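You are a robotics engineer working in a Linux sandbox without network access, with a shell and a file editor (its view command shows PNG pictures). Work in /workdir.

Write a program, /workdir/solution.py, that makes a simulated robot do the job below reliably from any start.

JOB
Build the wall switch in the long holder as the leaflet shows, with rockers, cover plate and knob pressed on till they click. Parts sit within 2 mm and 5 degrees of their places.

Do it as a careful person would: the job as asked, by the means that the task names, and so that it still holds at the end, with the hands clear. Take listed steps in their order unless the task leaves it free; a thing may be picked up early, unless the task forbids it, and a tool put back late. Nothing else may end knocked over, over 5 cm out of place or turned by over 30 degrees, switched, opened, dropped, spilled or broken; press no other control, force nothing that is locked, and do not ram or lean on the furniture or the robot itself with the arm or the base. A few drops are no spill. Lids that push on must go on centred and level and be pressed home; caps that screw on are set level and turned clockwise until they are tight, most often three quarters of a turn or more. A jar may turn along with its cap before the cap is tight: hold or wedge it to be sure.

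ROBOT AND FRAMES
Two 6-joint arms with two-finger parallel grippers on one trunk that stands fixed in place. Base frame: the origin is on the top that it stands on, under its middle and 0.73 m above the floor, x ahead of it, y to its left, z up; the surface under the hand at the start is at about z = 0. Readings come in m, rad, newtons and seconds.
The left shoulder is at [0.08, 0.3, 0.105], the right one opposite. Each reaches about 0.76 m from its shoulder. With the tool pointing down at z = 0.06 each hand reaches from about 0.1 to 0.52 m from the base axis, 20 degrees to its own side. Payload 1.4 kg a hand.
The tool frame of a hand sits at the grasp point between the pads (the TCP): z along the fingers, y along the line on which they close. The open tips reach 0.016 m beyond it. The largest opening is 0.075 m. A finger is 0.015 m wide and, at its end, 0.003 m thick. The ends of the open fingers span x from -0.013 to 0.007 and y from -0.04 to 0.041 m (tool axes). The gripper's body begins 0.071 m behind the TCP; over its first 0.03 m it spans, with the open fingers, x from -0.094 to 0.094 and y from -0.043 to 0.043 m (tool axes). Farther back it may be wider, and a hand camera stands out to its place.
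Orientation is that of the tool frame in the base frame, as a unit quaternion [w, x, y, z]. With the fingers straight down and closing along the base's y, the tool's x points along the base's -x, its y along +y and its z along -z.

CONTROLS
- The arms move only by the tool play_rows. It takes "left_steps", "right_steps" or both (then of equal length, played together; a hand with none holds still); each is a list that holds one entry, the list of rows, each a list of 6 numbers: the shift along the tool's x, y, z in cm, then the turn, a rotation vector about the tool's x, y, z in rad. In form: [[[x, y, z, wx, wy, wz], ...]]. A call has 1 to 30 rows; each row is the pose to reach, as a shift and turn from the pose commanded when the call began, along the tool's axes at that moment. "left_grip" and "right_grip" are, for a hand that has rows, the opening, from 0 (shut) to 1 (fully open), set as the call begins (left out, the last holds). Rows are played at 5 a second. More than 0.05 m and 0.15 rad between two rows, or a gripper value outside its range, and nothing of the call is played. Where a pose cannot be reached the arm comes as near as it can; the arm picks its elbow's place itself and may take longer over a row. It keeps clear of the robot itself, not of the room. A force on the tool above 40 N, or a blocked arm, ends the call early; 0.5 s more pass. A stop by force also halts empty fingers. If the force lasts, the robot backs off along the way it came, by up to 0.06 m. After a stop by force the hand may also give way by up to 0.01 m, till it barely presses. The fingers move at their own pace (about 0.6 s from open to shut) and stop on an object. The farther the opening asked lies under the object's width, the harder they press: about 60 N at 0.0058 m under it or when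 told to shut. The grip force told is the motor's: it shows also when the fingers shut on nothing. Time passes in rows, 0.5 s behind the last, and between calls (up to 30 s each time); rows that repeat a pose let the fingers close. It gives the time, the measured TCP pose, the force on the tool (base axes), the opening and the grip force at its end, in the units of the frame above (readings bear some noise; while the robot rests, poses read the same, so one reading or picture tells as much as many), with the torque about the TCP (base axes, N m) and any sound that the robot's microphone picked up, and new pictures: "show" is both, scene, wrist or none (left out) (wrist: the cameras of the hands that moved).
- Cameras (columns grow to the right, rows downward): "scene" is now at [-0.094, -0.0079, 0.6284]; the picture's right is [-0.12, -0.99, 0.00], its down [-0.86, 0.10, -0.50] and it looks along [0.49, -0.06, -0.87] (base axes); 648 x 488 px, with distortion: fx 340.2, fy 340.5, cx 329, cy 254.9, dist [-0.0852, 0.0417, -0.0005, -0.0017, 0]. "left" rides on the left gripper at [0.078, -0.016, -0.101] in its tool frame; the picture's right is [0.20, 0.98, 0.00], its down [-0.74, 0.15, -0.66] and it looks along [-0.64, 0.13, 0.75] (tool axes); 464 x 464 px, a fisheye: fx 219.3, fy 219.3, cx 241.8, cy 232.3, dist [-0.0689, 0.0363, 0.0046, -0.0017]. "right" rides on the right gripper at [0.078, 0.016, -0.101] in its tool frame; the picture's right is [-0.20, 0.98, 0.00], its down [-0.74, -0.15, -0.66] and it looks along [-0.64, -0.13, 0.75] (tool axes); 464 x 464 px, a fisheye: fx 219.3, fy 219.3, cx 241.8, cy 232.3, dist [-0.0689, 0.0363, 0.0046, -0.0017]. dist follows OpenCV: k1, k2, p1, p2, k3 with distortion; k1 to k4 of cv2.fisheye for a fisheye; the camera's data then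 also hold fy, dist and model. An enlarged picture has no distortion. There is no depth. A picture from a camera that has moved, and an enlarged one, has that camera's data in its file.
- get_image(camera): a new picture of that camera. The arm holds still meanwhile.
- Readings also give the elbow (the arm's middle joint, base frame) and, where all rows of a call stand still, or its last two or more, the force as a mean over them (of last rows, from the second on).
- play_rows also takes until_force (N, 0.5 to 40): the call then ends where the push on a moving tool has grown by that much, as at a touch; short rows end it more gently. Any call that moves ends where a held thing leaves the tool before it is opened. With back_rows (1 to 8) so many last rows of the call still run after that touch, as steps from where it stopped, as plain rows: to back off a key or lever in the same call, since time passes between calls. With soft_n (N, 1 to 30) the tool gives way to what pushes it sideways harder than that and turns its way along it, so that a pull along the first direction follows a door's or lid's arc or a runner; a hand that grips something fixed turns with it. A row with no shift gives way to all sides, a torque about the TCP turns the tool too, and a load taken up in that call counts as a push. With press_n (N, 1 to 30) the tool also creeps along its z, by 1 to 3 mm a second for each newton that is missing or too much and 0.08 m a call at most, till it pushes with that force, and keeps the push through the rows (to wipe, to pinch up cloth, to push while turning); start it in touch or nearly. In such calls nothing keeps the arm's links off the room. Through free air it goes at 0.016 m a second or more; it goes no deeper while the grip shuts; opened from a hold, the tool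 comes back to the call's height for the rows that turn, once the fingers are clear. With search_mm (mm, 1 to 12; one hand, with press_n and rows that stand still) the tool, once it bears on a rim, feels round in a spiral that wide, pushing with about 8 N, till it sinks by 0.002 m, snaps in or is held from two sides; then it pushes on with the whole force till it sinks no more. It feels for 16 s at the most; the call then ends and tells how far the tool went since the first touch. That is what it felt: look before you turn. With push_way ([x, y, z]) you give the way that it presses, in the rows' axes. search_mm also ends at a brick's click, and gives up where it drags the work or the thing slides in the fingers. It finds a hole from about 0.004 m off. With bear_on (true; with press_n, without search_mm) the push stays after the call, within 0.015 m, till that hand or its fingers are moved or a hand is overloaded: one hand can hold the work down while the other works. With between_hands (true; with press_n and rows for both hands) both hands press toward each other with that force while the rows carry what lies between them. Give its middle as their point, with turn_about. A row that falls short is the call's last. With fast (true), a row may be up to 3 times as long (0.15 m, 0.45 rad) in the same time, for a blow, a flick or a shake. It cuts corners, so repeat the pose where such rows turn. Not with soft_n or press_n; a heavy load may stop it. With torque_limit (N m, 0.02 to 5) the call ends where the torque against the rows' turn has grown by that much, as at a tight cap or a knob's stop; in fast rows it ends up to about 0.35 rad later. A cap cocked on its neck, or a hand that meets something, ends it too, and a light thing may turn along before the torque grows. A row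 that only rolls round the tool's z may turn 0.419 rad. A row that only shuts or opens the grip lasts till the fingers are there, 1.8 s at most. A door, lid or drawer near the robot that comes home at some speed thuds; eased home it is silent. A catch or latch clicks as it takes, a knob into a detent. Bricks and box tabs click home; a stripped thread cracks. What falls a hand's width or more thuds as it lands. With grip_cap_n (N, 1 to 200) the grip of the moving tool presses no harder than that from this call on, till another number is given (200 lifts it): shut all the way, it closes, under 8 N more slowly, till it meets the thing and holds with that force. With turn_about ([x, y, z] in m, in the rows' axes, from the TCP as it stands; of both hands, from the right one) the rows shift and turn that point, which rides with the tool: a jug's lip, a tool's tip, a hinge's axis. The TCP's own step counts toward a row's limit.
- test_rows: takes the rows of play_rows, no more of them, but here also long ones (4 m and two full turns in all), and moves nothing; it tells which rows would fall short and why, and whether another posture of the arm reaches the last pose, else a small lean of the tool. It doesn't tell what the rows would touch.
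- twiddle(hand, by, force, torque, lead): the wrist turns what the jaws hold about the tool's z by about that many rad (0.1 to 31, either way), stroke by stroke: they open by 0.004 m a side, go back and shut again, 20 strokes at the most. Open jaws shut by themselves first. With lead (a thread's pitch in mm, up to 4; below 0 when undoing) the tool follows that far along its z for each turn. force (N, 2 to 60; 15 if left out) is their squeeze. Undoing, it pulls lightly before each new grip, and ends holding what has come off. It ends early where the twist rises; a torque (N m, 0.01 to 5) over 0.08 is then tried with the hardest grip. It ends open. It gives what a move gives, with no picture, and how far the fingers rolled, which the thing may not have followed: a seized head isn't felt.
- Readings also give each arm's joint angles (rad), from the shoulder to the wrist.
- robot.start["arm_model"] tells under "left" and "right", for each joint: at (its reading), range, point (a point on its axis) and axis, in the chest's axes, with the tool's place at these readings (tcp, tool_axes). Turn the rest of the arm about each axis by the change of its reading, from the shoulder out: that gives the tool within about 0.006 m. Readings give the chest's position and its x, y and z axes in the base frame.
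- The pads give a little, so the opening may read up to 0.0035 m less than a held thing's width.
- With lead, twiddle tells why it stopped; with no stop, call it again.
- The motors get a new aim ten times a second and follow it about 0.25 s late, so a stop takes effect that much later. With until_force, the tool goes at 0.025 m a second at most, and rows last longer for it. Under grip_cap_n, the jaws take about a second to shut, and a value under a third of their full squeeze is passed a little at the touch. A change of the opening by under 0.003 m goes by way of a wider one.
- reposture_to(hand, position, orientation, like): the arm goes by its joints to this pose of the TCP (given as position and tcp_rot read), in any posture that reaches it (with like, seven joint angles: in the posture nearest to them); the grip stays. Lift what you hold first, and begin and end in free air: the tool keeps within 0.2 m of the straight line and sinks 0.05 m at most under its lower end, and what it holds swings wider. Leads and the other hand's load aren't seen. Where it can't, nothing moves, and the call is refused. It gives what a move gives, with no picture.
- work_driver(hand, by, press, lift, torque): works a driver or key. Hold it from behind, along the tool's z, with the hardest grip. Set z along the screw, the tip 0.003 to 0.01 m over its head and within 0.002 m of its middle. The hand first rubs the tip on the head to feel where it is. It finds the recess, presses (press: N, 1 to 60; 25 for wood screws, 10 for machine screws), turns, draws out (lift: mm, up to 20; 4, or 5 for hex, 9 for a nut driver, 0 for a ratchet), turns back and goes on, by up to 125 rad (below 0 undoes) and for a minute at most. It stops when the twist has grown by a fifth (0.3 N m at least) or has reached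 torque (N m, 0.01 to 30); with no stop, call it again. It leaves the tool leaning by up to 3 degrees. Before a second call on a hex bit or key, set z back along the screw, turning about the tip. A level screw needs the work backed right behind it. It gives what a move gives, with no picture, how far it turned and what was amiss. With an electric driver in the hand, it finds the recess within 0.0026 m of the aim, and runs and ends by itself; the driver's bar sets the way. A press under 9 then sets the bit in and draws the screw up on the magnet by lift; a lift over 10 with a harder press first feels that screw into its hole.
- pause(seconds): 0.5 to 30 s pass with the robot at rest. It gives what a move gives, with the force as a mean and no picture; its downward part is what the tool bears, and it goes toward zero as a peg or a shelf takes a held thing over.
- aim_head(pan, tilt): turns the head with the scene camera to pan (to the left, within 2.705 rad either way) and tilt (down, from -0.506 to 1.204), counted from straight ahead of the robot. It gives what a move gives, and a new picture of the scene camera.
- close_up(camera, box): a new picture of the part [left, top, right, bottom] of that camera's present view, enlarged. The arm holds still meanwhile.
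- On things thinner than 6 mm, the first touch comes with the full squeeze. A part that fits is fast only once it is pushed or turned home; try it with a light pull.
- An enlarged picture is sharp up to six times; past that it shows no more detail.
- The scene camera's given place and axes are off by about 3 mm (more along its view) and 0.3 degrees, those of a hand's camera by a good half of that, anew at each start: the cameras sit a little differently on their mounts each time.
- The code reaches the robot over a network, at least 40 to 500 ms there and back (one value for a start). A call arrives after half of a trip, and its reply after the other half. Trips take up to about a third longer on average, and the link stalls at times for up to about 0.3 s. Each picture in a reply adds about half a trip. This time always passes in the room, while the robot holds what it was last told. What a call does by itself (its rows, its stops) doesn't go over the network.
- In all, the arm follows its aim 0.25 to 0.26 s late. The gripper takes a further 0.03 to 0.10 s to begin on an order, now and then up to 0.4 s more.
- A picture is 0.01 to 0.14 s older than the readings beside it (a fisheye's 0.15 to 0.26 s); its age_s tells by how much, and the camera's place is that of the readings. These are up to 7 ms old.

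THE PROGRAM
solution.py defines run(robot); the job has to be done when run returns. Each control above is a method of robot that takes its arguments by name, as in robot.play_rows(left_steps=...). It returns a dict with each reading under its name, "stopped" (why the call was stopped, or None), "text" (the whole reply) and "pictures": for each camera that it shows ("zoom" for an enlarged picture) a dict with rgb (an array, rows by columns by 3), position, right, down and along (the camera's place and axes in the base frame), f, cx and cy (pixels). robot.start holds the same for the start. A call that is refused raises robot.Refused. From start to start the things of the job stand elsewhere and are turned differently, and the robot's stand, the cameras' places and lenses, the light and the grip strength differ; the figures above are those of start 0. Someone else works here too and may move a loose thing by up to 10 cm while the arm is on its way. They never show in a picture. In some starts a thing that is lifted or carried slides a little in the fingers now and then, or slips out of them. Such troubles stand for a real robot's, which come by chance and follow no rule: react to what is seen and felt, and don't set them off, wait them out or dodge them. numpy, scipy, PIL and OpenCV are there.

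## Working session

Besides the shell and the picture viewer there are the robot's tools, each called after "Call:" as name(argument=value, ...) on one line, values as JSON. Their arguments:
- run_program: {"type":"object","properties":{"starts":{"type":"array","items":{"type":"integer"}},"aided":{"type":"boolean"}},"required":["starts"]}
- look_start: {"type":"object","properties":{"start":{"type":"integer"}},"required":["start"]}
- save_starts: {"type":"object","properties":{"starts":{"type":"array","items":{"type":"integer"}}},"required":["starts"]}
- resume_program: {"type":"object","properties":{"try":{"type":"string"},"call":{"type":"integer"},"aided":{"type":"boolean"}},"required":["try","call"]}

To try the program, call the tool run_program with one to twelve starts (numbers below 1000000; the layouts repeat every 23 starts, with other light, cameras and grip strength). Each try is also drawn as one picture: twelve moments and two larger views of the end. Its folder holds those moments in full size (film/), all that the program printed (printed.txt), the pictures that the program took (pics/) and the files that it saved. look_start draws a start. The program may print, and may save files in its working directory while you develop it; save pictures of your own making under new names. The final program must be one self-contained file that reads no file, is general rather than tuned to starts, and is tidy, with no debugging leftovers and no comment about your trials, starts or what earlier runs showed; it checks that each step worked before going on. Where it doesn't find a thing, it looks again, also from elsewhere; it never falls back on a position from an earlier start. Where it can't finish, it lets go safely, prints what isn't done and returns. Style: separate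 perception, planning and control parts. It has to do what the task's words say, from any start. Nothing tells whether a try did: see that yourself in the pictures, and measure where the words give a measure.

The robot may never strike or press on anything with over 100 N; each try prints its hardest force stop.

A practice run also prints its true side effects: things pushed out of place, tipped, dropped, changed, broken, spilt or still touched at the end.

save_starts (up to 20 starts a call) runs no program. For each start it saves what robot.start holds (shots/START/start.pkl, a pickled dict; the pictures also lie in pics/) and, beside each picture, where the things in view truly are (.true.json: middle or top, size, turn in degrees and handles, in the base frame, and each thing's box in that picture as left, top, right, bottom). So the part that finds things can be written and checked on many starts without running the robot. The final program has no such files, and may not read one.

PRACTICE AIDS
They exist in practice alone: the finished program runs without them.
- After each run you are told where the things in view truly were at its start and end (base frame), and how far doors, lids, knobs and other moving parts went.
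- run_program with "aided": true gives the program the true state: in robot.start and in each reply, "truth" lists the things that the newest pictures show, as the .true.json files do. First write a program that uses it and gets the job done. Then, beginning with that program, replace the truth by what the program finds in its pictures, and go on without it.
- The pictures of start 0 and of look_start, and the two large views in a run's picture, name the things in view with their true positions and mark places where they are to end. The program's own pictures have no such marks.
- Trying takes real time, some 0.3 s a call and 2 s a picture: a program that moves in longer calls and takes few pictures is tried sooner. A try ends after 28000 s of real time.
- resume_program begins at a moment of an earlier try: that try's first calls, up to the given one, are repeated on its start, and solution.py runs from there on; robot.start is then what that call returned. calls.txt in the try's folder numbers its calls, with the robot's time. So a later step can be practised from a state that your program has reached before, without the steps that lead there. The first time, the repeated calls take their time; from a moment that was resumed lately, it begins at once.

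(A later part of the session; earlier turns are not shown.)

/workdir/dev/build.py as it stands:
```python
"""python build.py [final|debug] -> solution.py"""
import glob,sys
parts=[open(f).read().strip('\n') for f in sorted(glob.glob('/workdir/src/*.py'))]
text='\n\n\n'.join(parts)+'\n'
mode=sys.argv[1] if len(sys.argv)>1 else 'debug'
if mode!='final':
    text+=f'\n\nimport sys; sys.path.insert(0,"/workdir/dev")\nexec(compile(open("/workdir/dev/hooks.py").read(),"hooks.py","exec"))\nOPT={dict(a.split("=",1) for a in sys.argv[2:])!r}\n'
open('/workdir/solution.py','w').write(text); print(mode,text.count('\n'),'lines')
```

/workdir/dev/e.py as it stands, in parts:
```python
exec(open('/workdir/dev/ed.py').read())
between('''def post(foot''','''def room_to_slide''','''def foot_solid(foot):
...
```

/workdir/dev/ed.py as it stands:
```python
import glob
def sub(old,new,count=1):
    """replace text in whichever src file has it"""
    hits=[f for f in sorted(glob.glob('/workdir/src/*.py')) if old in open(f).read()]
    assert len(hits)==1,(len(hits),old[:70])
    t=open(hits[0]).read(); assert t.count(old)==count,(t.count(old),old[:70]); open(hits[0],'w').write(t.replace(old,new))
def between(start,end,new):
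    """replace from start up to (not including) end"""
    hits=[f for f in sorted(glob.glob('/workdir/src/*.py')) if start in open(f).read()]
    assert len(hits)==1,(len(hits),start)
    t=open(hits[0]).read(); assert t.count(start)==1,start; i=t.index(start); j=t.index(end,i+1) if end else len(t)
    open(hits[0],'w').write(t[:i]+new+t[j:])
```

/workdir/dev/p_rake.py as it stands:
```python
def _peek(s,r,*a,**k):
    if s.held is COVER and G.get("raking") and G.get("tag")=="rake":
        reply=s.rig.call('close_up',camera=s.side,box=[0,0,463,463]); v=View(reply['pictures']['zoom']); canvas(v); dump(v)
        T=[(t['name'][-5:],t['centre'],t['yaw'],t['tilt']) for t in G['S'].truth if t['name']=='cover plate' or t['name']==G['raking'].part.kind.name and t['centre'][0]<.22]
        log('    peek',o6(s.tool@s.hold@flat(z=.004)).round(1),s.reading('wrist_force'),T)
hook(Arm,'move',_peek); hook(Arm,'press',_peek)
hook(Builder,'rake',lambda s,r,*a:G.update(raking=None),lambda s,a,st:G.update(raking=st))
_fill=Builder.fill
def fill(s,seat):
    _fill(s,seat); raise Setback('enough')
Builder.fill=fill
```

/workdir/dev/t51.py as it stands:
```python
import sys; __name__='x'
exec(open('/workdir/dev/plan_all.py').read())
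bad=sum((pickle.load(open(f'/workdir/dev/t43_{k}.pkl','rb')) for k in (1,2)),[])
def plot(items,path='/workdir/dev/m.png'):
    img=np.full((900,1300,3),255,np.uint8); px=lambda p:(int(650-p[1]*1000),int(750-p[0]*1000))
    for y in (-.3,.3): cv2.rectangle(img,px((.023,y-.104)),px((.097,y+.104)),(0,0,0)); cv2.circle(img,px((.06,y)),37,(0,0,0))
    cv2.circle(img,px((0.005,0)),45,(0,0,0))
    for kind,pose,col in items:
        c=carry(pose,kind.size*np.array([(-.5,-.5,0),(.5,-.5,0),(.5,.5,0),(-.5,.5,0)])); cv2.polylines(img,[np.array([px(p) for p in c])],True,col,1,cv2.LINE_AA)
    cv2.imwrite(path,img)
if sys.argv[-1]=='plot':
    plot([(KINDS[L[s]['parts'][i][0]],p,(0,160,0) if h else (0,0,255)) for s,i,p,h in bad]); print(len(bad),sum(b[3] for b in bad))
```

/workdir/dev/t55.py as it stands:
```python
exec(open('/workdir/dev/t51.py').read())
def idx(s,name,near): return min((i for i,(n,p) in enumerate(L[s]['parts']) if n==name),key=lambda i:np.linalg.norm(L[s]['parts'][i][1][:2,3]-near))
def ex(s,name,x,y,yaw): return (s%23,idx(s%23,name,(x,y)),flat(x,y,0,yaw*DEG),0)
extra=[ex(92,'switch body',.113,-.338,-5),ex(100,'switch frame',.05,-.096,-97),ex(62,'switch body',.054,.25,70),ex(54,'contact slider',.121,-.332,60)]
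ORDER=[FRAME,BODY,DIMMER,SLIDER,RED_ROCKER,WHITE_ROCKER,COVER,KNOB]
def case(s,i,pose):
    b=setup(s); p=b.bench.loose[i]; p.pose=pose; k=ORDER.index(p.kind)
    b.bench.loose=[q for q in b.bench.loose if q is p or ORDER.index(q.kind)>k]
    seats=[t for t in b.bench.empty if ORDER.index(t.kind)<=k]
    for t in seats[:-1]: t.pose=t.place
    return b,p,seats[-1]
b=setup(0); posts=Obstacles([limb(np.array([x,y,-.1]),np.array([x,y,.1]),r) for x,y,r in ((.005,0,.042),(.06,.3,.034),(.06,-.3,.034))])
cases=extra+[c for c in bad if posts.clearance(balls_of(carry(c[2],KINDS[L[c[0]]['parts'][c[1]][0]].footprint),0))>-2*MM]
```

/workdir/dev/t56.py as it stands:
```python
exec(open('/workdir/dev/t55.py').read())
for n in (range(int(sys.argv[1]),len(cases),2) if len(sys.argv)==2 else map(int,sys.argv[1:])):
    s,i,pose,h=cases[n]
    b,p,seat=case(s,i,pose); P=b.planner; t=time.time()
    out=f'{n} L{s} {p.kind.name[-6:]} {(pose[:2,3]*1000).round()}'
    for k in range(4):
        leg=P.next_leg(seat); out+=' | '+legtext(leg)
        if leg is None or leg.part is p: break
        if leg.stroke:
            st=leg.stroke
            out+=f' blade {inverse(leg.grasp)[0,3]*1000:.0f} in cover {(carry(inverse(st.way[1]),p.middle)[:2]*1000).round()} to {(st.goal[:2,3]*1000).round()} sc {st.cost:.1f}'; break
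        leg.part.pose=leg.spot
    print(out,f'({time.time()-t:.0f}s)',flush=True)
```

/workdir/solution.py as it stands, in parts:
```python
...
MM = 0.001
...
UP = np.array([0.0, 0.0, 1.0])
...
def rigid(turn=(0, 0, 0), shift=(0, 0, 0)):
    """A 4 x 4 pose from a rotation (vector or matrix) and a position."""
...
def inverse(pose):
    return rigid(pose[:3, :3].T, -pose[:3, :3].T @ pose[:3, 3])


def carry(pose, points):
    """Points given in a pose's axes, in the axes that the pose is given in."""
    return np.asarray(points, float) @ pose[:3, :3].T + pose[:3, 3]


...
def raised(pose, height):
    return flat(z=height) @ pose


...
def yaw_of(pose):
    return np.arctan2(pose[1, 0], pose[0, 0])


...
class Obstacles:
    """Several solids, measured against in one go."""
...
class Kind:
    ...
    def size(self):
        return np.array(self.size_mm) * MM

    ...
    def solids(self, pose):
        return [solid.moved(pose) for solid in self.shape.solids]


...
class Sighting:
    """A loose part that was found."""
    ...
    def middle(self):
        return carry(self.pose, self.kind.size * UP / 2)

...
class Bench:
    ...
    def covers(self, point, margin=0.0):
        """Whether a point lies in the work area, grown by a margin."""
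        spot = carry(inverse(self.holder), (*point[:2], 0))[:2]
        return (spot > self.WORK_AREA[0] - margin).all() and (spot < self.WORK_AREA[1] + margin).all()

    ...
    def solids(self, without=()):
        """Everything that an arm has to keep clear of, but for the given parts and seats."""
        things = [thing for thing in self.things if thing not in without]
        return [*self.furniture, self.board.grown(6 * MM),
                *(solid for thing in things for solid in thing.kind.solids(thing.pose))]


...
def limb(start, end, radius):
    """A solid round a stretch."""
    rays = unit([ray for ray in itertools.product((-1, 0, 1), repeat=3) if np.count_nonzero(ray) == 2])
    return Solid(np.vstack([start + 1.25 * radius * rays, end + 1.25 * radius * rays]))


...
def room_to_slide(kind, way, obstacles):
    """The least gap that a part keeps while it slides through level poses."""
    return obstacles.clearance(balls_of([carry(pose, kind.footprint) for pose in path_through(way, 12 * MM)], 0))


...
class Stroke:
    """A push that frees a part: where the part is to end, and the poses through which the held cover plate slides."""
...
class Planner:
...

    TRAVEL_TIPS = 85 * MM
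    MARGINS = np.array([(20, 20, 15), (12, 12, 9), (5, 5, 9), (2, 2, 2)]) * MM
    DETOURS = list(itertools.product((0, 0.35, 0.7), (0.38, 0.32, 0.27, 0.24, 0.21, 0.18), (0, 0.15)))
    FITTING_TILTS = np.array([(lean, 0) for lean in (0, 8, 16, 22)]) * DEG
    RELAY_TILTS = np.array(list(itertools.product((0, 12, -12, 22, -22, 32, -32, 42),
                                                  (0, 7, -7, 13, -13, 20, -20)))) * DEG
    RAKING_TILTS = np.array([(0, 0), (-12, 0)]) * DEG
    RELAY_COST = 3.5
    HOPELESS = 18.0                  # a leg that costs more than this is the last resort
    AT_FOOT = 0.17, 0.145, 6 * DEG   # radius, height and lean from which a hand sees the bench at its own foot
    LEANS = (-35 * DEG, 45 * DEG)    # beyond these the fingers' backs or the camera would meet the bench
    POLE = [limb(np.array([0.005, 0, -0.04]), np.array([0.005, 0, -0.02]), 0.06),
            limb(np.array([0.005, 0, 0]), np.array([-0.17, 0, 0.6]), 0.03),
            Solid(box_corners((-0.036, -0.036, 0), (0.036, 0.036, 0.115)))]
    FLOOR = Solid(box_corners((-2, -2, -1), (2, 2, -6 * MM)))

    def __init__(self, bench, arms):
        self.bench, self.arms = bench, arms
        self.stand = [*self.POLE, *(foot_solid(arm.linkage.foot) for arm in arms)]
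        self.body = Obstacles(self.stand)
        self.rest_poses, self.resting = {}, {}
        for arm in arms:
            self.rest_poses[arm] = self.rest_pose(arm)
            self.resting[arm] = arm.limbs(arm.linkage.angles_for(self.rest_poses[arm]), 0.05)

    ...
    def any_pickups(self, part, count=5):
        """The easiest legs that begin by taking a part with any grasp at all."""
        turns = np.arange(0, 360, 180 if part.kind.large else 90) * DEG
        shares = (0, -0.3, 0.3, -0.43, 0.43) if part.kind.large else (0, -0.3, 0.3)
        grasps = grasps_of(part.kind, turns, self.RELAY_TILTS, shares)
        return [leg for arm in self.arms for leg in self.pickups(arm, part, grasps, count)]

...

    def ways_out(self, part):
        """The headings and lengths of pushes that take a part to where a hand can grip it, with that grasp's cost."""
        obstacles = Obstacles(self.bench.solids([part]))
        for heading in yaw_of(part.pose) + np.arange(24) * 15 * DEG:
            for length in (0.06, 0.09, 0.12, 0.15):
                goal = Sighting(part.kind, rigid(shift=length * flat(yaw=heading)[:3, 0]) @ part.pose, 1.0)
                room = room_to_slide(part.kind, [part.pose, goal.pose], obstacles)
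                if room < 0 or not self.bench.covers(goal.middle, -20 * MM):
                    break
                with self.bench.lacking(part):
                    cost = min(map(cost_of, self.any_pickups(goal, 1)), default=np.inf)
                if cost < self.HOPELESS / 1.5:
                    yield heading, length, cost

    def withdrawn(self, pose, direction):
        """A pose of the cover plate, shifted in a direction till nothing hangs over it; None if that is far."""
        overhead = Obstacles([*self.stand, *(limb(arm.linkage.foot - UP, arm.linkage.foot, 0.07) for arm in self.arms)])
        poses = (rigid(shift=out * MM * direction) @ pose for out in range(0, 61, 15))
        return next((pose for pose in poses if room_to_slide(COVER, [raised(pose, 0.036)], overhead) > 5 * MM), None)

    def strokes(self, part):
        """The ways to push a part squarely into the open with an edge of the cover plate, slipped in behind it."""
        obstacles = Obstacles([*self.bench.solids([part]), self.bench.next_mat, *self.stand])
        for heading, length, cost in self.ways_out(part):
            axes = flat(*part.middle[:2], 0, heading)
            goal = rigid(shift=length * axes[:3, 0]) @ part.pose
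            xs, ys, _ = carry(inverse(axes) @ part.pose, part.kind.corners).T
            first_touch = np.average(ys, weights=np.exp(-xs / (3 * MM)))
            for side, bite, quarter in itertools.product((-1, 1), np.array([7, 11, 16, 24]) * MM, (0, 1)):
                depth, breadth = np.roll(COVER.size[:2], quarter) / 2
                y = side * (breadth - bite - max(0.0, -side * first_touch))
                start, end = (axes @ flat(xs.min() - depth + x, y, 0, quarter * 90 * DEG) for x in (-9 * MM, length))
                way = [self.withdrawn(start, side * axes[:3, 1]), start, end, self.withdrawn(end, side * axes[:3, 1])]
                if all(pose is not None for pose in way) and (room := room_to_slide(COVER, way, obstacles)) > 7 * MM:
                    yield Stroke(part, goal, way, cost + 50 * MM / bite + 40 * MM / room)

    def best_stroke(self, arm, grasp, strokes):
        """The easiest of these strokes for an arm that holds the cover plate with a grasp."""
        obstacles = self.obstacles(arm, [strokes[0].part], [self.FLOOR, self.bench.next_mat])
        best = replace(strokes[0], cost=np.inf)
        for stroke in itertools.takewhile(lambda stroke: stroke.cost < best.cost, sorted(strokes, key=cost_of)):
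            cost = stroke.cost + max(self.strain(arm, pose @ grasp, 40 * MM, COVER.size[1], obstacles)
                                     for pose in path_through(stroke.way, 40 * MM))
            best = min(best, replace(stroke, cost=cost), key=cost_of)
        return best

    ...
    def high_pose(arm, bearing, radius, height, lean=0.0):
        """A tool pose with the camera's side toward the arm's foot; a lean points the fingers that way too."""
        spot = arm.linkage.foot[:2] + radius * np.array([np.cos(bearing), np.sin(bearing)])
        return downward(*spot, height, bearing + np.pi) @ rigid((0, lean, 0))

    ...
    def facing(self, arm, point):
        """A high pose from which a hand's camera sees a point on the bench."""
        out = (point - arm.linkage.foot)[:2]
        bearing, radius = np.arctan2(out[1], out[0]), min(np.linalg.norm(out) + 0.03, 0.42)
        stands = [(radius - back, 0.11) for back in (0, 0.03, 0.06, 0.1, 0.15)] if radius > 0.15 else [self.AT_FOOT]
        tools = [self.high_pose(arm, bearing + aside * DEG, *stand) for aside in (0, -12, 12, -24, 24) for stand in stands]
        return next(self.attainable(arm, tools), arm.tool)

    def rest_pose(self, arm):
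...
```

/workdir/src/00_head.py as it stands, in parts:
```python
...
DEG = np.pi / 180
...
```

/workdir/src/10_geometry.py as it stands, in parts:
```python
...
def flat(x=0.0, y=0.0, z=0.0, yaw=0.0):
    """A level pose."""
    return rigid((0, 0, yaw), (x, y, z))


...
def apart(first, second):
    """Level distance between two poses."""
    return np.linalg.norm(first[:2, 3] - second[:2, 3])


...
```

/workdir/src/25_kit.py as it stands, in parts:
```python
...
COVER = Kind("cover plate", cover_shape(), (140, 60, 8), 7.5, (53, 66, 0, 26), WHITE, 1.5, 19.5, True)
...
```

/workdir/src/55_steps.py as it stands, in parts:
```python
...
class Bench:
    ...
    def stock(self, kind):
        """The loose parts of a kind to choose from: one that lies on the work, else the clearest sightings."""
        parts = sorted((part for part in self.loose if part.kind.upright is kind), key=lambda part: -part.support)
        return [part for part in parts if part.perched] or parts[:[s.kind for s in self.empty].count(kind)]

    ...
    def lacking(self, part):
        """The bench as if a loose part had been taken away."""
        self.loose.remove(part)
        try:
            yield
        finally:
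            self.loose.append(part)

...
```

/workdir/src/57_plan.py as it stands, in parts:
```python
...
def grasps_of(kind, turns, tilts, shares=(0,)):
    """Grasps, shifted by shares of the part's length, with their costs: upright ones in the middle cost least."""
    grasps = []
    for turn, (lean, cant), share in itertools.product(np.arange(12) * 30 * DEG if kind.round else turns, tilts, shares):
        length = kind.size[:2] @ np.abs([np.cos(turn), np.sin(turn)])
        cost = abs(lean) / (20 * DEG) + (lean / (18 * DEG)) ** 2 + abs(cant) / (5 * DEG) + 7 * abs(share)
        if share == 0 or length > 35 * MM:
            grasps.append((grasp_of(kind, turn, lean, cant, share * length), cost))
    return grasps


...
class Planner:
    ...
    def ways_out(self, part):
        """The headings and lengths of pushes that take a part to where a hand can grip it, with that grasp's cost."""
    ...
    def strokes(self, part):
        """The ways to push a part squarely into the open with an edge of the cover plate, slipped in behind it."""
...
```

```bash
cd /workdir && export OMP_NUM_THREADS=1 OPENBLAS_NUM_THREADS=1 && cat > dev/t57.py <<'E'
exec(open('/workdir/dev/t55.py').read())
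s,i,pose,h=cases[0]
b,p,seat=case(s,i,pose); P=b.planner
for q in b.bench.loose: print(q.kind.name,(q.pose[:2,3]*1000).round())
r=min((q for q in b.bench.loose if q is not p),key=lambda q:apart(q.pose,p.pose)); r.pose=flat(.2,-.1,0,.5)
cover=b.bench.stock(COVER)[0]
with b.bench.lacking(cover):
    t=time.time(); W=list(P.ways_out(p)); print([(round(h/DEG),l,round(c,1)) for h,l,c in W],time.time()-t)
    P.ways_out=lambda p:W
    S=list(P.strokes(p)); print(len(S))
    for st in S: print([(w[:2,3]*1000).round() for w in st.way],st.cost)
E
python dev/t57.py
```

```text
contact slider [ 205. -167.]
contact slider [ 431. -345.]
switch body [ 113. -338.]
contact slider [ 422. -102.]
dimmer module [408.  64.]
red rocker [ 323. -252.]
white rocker [ 399. -242.]
white rocker [ 211. -345.]
cover plate [363. 182.]
dimmer knob [ 332. -178.]
[(-5, 0.06, np.float64(2.2)), (-5, 0.09, np.float64(0.0)), (-5, 0.12, np.float64(0.0)), (-5, 0.15, np.float64(0.0)), (10, 0.06, np.float64(2.6)), (10, 0.09, np.float64(0.0)), (10, 0.12, np.float64(0.0)), (10, 0.15, np.float64(0.0)), (25, 0.06, np.float64(3.5)), (25, 0.09, np.float64(0.0)), (25, 0.12, np.float64(0.0)), (25, 0.15, np.float64(0.0)), (40, 0.06, np.float64(5.7)), (40, 0.09, np.float64(1.5)), (40, 0.12, np.float64(0.0)), (40, 0.15, np.float64(0.0)), (55, 0.06, np.float64(7.5)), (55, 0.09, np.float64(3.3)), (55, 0.12, np.float64(0.0)), (55, 0.15, np.float64(0.0)), (70, 0.06, np.float64(11.9)), (70, 0.09, np.float64(4.1)), (70, 0.12, np.float64(0.1)), (70, 0.15, np.float64(0.0)), (85, 0.09, np.float64(10.9)), (85, 0.12, np.float64(3.5)), (85, 0.15, np.float64(2.6)), (100, 0.15, np.float64(11.0)), (220, 0.12, np.float64(8.8)), (235, 0.09, np.float64(9.8)), (250, 0.09, np.float64(8.9)), (265, 0.09, np.float64(4.6)), (280, 0.06, np.float64(3.5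)), (280, 0.09, np.float64(0.2)), (295, 0.06, np.float64(2.7)), (295, 0.09, np.float64(0.0)), (310, 0.06, np.float64(1.4)), (310, 0.09, np.float64(0.0)), (310, 0.12, np.float64(0.0)), (325, 0.06, np.float64(1.0)), (325, 0.09, np.float64(0.0)), (325, 0.12, np.float64(0.0)), (325, 0.15, np.float64(0.0)), (340, 0.06, np.float64(1.0)), (340, 0.09, np.float64(0.0)), (340, 0.12, np.float64(0.0)), (340, 0.15, np.float64(0.0))] 70.66937732696533
3
[array([ 142., -440.]), array([ 127., -439.]), array([ 136., -340.]), array([ 166., -343.])] 22.631644259894195
[array([ 142., -440.]), array([ 127., -439.]), array([ 139., -310.]), array([ 168., -313.])] 15.208790386419492
[array([ 142., -440.]), array([ 127., -439.]), array([ 141., -280.]), array([ 171., -283.])] 14.404280747074967
```

```bash
cd /workdir && export OMP_NUM_THREADS=1 OPENBLAS_NUM_THREADS=1 && python - <<'E'
exec(open('dev/ed.py').read())
between("    def ways_out(self, part):","    def withdrawn(self","")
between("    def strokes(self, part):","    def best_stroke(self",'''    def plate_ways(self, part, heading, length, obstacles):
        """The ways, with their costs, to push a part squarely with an edge of the cover plate, slipped in behind it."""
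        axes = flat(*part.middle[:2], 0, heading)
        xs, ys, _ = carry(inverse(axes) @ part.pose, part.kind.corners).T
        first_touch = np.average(ys, weights=np.exp(-xs / (3 * MM)))
        for side, bite, quarter in itertools.product((-1, 1), np.array([7, 11, 16, 24]) * MM, (0, 1)):
            depth, breadth = np.roll(COVER.size[:2], quarter) / 2
            y = side * (breadth - bite - max(0.0, -side * first_touch))
            start, end = (axes @ flat(xs.min() - depth + x, y, 0, quarter * 90 * DEG) for x in (-9 * MM, length))
            if room_to_slide(COVER, [start, end], obstacles) < 7 * MM:
                continue
            way = [self.withdrawn(start, side * axes[:3, 1]), start, end, self.withdrawn(end, side * axes[:3, 1])]
            if all(pose is not None for pose in way) and (room := room_to_slide(COVER, way, obstacles)) > 7 * MM:
                yield way, 50 * MM / bite + 40 * MM / room

    def strokes(self, part):
        """The pushes that take a part to where a hand can grip it."""
        others = self.bench.solids([part])
        for_part, for_plate = Obstacles(others), Obstacles([*others, self.bench.next_mat, *self.stand])
        for heading, length in itertools.product(yaw_of(part.pose) + np.arange(24) * 15 * DEG, self.STROKE_LENGTHS):
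            goal = Sighting(part.kind, rigid(shift=length * flat(yaw=heading)[:3, 0]) @ part.pose, 1.0)
            room = room_to_slide(part.kind, [part.pose, goal.pose], for_part)
            if room < 0 or not self.bench.covers(goal.middle, -20 * MM):
                continue
            if ways := list(self.plate_ways(part, heading, length, for_plate)):
                with self.bench.lacking(part):
                    further = min(map(cost_of, self.any_pickups(goal, 1)), default=np.inf)
                if further < self.HOPELESS / 1.5:
                    yield from (Stroke(part, goal.pose, way, cost + further) for way, cost in ways)

''')
sub("""    RELAY_COST = 3.5
""","""    STROKE_LENGTHS = np.array([60, 70, 80, 90, 105, 120, 150]) * MM
    RELAY_COST = 3.5
""")
sub("""        overhead = Obstacles([*self.stand, *(limb(arm.linkage.foot - UP, arm.linkage.foot, 0.07) for arm in self.arms)])
        poses = (rigid(shift=out * MM * direction) @ pose for out in range(0, 61, 15))
        return next((pose for pose in poses if room_to_slide(COVER, [raised(pose, 0.036)], overhead) > 5 * MM), None)
""","""        poses = (rigid(shift=out * MM * direction) @ pose for out in range(0, 61, 15))
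        return next((pose for pose in poses if room_to_slide(COVER, [raised(pose, 0.036)], self.eaves) > 5 * MM), None)
""")
sub("""        self.body = Obstacles(self.stand)
""","""        shoulders = [limb(arm.linkage.foot - UP, arm.linkage.foot, 0.07) for arm in arms]
        self.body, self.eaves = Obstacles(self.stand), Obstacles([*self.stand, *shoulders])
""")
sub("""        tools = [self.high_pose(arm, bearing + aside * DEG, *stand) for aside in (0, -12, 12, -24, 24) for stand in stands]
""","""        tools = [self.high_pose(arm, bearing + aside * DEG, *stand)
                 for aside in (0, -12, 12, -24, 24) for stand in stands]
""")
E
python dev/build.py final; awk 'length>120{print FILENAME": "FNR": "length}' solution.py
(timeout 500 python dev/t56.py 0 1 4 5 6 7 > /tmp/a.txt 2>&1 &); timeout 500 python dev/t56.py 3 2 8 9 10 > /tmp/b.txt 2>&1; sleep 5; cat /tmp/a.txt /tmp/b.txt
```

```text
final 2492 lines
solution.py: 1314: 121
0 L0 h body [ 113. -338.] | r rocker@211,-345 t90 ln-0 o39 c0.0 RELAY[ 200. -100.   30.] | l  plate@363,182 t0 ln-0 o75 c3.5 RELAY[180.   0.   0.] | r  plate@180,0 t180 ln-12 o75 c0.0 blade 50 in cover [-63. -59.] to [ 106. -418.] sc 17.8 (77s)
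1 L8  frame [ 50. -96.] | r  frame@50,-96 t0 ln-0 o70 c13.7 RELAY[ 140.  -80. -120.] (10s)
4 L0  frame [ 35. 112.] | l  plate@363,182 t0 ln-12 o75 c0.0 blade 50 in cover [106.  -6.] to [137.  88.] sc 3.5 (64s)
3 L8 slider [ 121. -332.] | r  plate@136,164 t180 ln-12 o75 c0.2 blade 50 in cover [-50. -52.] to [ 121. -482.] sc 9.5 (41s)
2 L16 h body [ 54. 250.] | l rocker@98,94 t0 ln-0 o56 c0.0 RELAY[220. 240. 180.] | l rocker@180,153 t180 ln-0 o56 c0.0 RELAY[200. 160.   0.] | NONE (37s)
8 L4 h body [  73. -245.] | NONE (12s)
9 L5 slider [103. 217.] | NONE (14s)
10 L6 h body [  28. -182.] | l  plate@414,419 t180 ln-0 o75 c3.5 RELAY[200. -20. -90.] | r  plate@200,-20 t0 ln-0 o75 c0.0 blade 52 in cover [ 90. -19.] to [ 102. -151.] sc 8.9 (78s)
```

```bash
cd /workdir && sleep 100; cat /tmp/a.txt | tail -3; pkill -f t56.py; sed -n 1314p solution.py; python dev/build.py debug state=/workdir/runs/026_start100/state/37.pkl patch=/workdir/dev/p_rake.py
```

```text
1 L8  frame [ 50. -96.] | r  frame@50,-96 t0 ln-0 o70 c13.7 RELAY[ 140.  -80. -120.] (10s)
4 L0  frame [ 35. 112.] | l  plate@363,182 t0 ln-12 o75 c0.0 blade 50 in cover [106.  -6.] to [137.  88.] sc 3.5 (64s)
5 L0 h body [ 120. -329.] | r rocker@211,-345 t90 ln-0 o39 c0.0 RELAY[ 200. -100.   30.] | l  plate@363,182 t0 ln-0 o75 c3.5 RELAY[180.   0.   0.] | r  plate@180,0 t180 ln-12 o75 c0.0 blade 50 in cover [-56. -61.] to [ 113. -418.] sc 12.5 (98s)
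    for turn, (lean, cant), share in itertools.product(np.arange(12) * 30 * DEG if kind.round else turns, tilts, shares):
debug 2497 lines
```

Call:
resume_program(try="026_start100", call=37, aided=true)

```text
start 100: the program ran to its end; ended at 267 s after 74 calls; force stops 0; side effects: none; picture: runs/033_start100/film.png
truly, at the start (base frame, m): switch frame middle [0.109, -0.072, 0.006], turned -94.0 degrees; switch body middle [0.183, 0.02, 0.01], turned -28.0 degrees; contact slider middle [0.209, -0.375, 0.006], turned 169.0 degrees; switch body middle [0.323, -0.285, 0.01], turned 43.0 degrees; contact slider middle [0.408, -0.164, 0.006], turned -74.0 degrees; switch body middle [0.184, -0.514, 0.01], turned -16.0 degrees; contact slider middle [0.222, -0.109, 0.006], turned -107.0 degrees; dimmer module middle [0.254, -0.235, 0.015], turned -86.0 degrees; red rocker middle [0.368, 0.026, 0.006], turned -101.0 degrees; white rocker middle [0.482, -0.28, 0.006], turned 44.0 degrees; white rocker middle [0.411, -0.038, 0.006], turned 49.0 degrees; cover plate middle [0.136, 0.164, 0.004], turned -19.0 degrees; dimmer knob middle [0.404, -0.27, 0.008], turned 31.0 degrees; contact deck middle [0.37, -0.57, 0.008], turned -85.0 degrees; contact deck middle [0.465, -0.57, 0.008], turned -96.0 degrees; contact deck middle [0.275, -0.57, 0.008], turned -93.0 degrees
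truly, at the end (base frame, m): switch frame middle [0.315, -0.105, 0.017], turned 90.0 degrees; switch body middle [0.183, 0.02, 0.01], turned -28.0 degrees; contact slider middle [0.209, -0.375, 0.006], turned 169.0 degrees; switch body middle [0.323, -0.285, 0.01], turned 43.0 degrees; contact slider middle [0.408, -0.164, 0.006], turned -74.0 degrees; switch body middle [0.184, -0.514, 0.01], turned -16.0 degrees; contact slider middle [0.222, -0.109, 0.006], turned -107.0 degrees; dimmer module middle [0.254, -0.235, 0.015], turned -86.0 degrees; red rocker middle [0.368, 0.026, 0.006], turned -101.0 degrees; white rocker middle [0.482, -0.28, 0.006], turned 44.0 degrees; white rocker middle [0.411, -0.038, 0.006], turned 49.0 degrees; cover plate middle [0.181, -0.216, 0.004], turned 90.0 degrees; dimmer knob middle [0.404, -0.27, 0.008], turned 31.0 degrees; contact deck middle [0.275, -0.57, 0.008], turned -93.0 degrees; contact deck middle [0.37, -0.57, 0.008], turned -85.0 degrees; front plate middle [0.37, -0.69, 0.009], turned -95.0 degrees
switch frame: the fingers did not get round the switch frame
switch frame: the right arm has no clear way
Stopped: enough.
Not fitted: switch body, switch body, switch body, dimmer module, contact slider, contact slider, contact slider, red rocker, white rocker, white rocker, cover plate, dimmer knob
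```

```bash
cd /workdir && cut -c1-220 runs/033_start100/log.txt | head -70
```

```text
37 56.4 rest left [0.25 0.37 0.15]
37 56.4 rest right [ 0.09 -0.5   0.15]
37 56.4 == 1 switch frame
37 56.4 LEG right frame 54,-99 0.69 turn 180 lean -0 cant 7 open 63 cost 14.9 RELAY [140. -80.  30.] 10.1s
41 80.2   locate [0.94] miss [-18.   -8.3  67.9  -0.7   3.2  -0.6] moved [2.1 2.2 0.4] jump [14.7 -6.6  6.7  0.4  2.7  0.5]
43 83.5   locate [0.94] miss [-1.7 -0.6 26.1  0.3  0.1 -0.3] moved [ 0.5  0.8 -0.1] jump [ 1.2 -0.  -0.3 -0.3  0.2  0. ]
44 84.6    #  right hand out of reach, approached as far as the arm can: row 1 (row 1: the arm would meet the robot's body; short by 0.006 m and 0.017 rad)
45 84.6   locate [0.94] miss [-0.8 -0.1 14.5 -0.5 -0.2  0.2] moved [0.4 1.  0.2] jump [ 0.2  0.1 -0.8 -0.2  0.   0.1]
46 86.3    #  right hand out of reach, approached as far as the arm can: row 4 (row 4: the arm would meet the robot's body; short by 0.004 m and 0.0 rad)
47 86.3   locate [0.94] miss [-0.8 -0.  13.4 -0.8  0.  -0.1] moved [-0.9 -0.2  0.1] jump [ 0.5 -0.2  0.8 -0.   0.2  0. ]
49 88.8   locate [0.92] miss [-2.  -0.5  7.8 -0.7  0.2 -0.1] moved [ 0.3 -0.6 -0.2] jump [-0.1  0.2 -0.  -0.  -0.  -0.1]
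50 90.9    #  right hand out of reach, approached as far as the arm can: row 6 (row 6: the arm would meet the robot's body; short by 0.004 m and 0.017 rad)
51 90.9   locate [0.94] miss [-1.4 -1.7  7.8 -1.4 -0.  -0.3] moved [ 0.1  0.2 -0.1] jump [-0. -0. -0.  0. -0. -0.]
52 92.0    #  right hand out of reach, approached as far as the arm can: row 1 (row 1: the arm would meet the robot's body; short by 0.004 m and 0.017 rad)
53 92.0   locate [0.92] miss [-1.4 -1.8  7.8 -1.4 -0.  -0.4] moved [-0.   0.2  0. ] jump [ 0.  -0.1  0.   0.   0.   0. ]
53 92.0 !! SETBACK in grab : the fingers did not get round the switch frame []
53 92.0 LEG right plate 142,164 0.95 turn 0 lean -0 cant 0 open 75 cost 0.0 STROKE [[-60, -179, 23], [-60, -179, 23], [4, -153, 23], [4, -153, 23]] blade 52 part to [106. -72.] cost 3.6 82.5s
56 131.3   locate [0.92] miss [-0.2 21.4 81.8  1.5  1.1 -0.5] moved [ 0.8 -0.2  0. ] jump [-1.1 -3.5  4.2  1.2  0.   0. ]
58 134.9   locate [0.92] miss [-0.5 -1.2 29.2 -0.1 -0.1  0.5] moved [ 0.1  0.1 -0.3] jump [ 0.4  0.1 -1.2 -0.1  0.3 -0. ]
60 137.4   locate [0.94] miss [-0.4 -0.6 -0.5 -0.  -0.3 -0. ] moved [ 0.4  0.4 -0.2] jump [-0.2 -0.7  0.3  0.2  0.1  0.1]
62 140.4   got 59.3 hold [-0.5 -0.  -0.3  0.   0.4  0. ] err [-21.6 -14.6   6.4   4.7   1.9   2. ]
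62 140.4    route right [-0.11 -0.2   0.1 ] [0.02 0.02 0.01] None 5.2s
62 140.4    route right [-0.11 -0.2   0.1 ] [0.01 0.01 0.01] None 5.5s
62 140.4    route right [-0.11 -0.2   0.1 ] [0.01 0.01 0.01] None 7.1s
62 140.4    route right [-0.11 -0.2   0.1 ] [0. 0. 0.] None 7.0s
62 140.4 !! SETBACK in bring : the right arm has no clear way []
63 166.3   park  [ 180. -220.    0.    0.    0.  -90.] lean -0
65 176.1   bring [0.94] hold [ -3.1   0.6 -16.7   0.2  16.9   0.4]
70 183.8   set down []
70 183.8 LEG right frame 51,-95 0.69 turn 180 lean -0 cant 0 open 70 cost 17.7 RELAY [260.  60. 150.] 7.4s
72 195.2   locate [0.97] miss [-5.9 -1.  79.1 -0.6  0.8 -0.3] moved [ 1.5 -0.2  0.1] jump [ 3.9 -0.4  1.4  0.   0.9 -0. ]
74 198.6   locate [0.94] miss [-0.   0.1 27.3  0.2  0.2 -0.3] moved [-0.3 -0.1  0. ] jump [ 0.  -0.1  0.3  0.1  0.  -0. ]
76 201.1   locate [0.9] miss [ 0.3 -0.5 -0.9 -0.3 -0.1  0.2] moved [-0.6 -0.  -0.1] jump [ 0.2 -0.1  0.5  0.   0.1 -0. ]
78 204.1   got 53.3 hold [-1.3  0.   1.3  0.   0.3 -0. ] err [ 18.3 -15.8   2.5  -0.5   4.9   1.8]
80 208.6   bring [0.24, 0.78] hold [ -6.8   0.2 -17.1  -0.1  20.    0.2]
85 217.4   set down []
85 217.4 LEG right frame 261,61 1.00 turn 0 lean -0 cant 0 open 70 cost 0.0 0.3s
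88 226.1   locate [0.96] miss [-3.7  1.8 77.5  1.   0.6  0.2] moved [ 0.5 -0.5 -0.1] jump [-0.  -1.7 -0.2  0.3  0.2 -0. ]
90 229.4   locate [0.95] miss [-0.3 -1.8 27.7 -0.2  0.2  0.1] moved [ 0.3  0.6 -0.1] jump [-0.4  0.  -0.2  0.  -0.1  0.1]
92 231.9   locate [0.92] miss [ 0.4  0.2  0.2  0.  -0.1  0.1] moved [ 0.  -0.1  0.1] jump [-0.5 -0.3  0.   0.1 -0.2  0. ]
94 235.1   got 53.1 hold [-0.8 -0.  -0.   0.   0.1  0. ] err [-18.4 -12.9   4.5   4.3   1.8   1.9]
96 240.3   bring [0.98] hold [-0.6  0.  -0.4 -0.2  0.3  0.1]
98 243.0   watch insert [0.97, 0.48] miss [-3.3  6.9 28.5  1.6  0.9 -0.1] hold [-0.5 -0.  -0.4 -0.1  0.4  0.1] jump [-3.7 -5.9 -2.3  1.3 -0.8 -0. ] Fz 0.2
100 245.9   watch line_up [0.97, 0.85] miss [-0.7  2.1  9.5  0.   0.3  0. ] hold [-0.5 -0.  -0.4 -0.2  0.5  0.1] jump [-0.4 -1.5  0.4  0.2 -0.   0. ] Fz 1.5
102 249.0   watch line_up [0.94, 0.96] miss [ 0.8  0.2  7.8 -0.1 -0.5  0. ] hold [-0.5 -0.  -0.4 -0.2  0.5  0.1] jump [ 0.3 -0.6  0.9 -0.1  0.3 -0.2] Fz -0.3
104 251.9   watch line_up [0.95, 0.95] miss [-0.8  0.6  8.  -0.  -0.1  0.1] hold [-0.5 -0.  -0.4 -0.2  0.5  0.1] jump [-0.4 -0.1 -0.1 -0.   0.   0.2] Fz -1.1
106 254.8   watch push_home [0.93, 0.97] miss [ 0.5 -0.2  0.5 -0.5 -0.   0.1] hold [-0.6 -0.1 -0.4 -0.2  0.8  0.1] jump [ 0.1 -0.5 -0.1 -0.1 -0.  -0.2] Fz 4.9
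106 254.8   PUSH switch frame True
109 257.6   CONFIRM switch frame [0.98, 0.88] [ 0.2 -0.1 -0.4  0.6  0.1  0.1] ([0.315, -0.105, 0.017], 90.0, 0)
111 266.8 END real 334 cpu 141
```

```bash
cd /workdir && python - <<'E'
exec(open('dev/ed.py').read())
sub("""    grasps = []
    for turn, (lean, cant), share in itertools.product(np.arange(12) * 30 * DEG if kind.round else turns, tilts, shares):
""","""    grasps, turns = [], np.arange(12) * 30 * DEG if kind.round else turns
    for turn, (lean, cant), share in itertools.product(turns, tilts, shares):
""")
E
rm -rf snap/s9; cp -r src snap/s9; python dev/build.py debug
```

```text
debug 2497 lines
```

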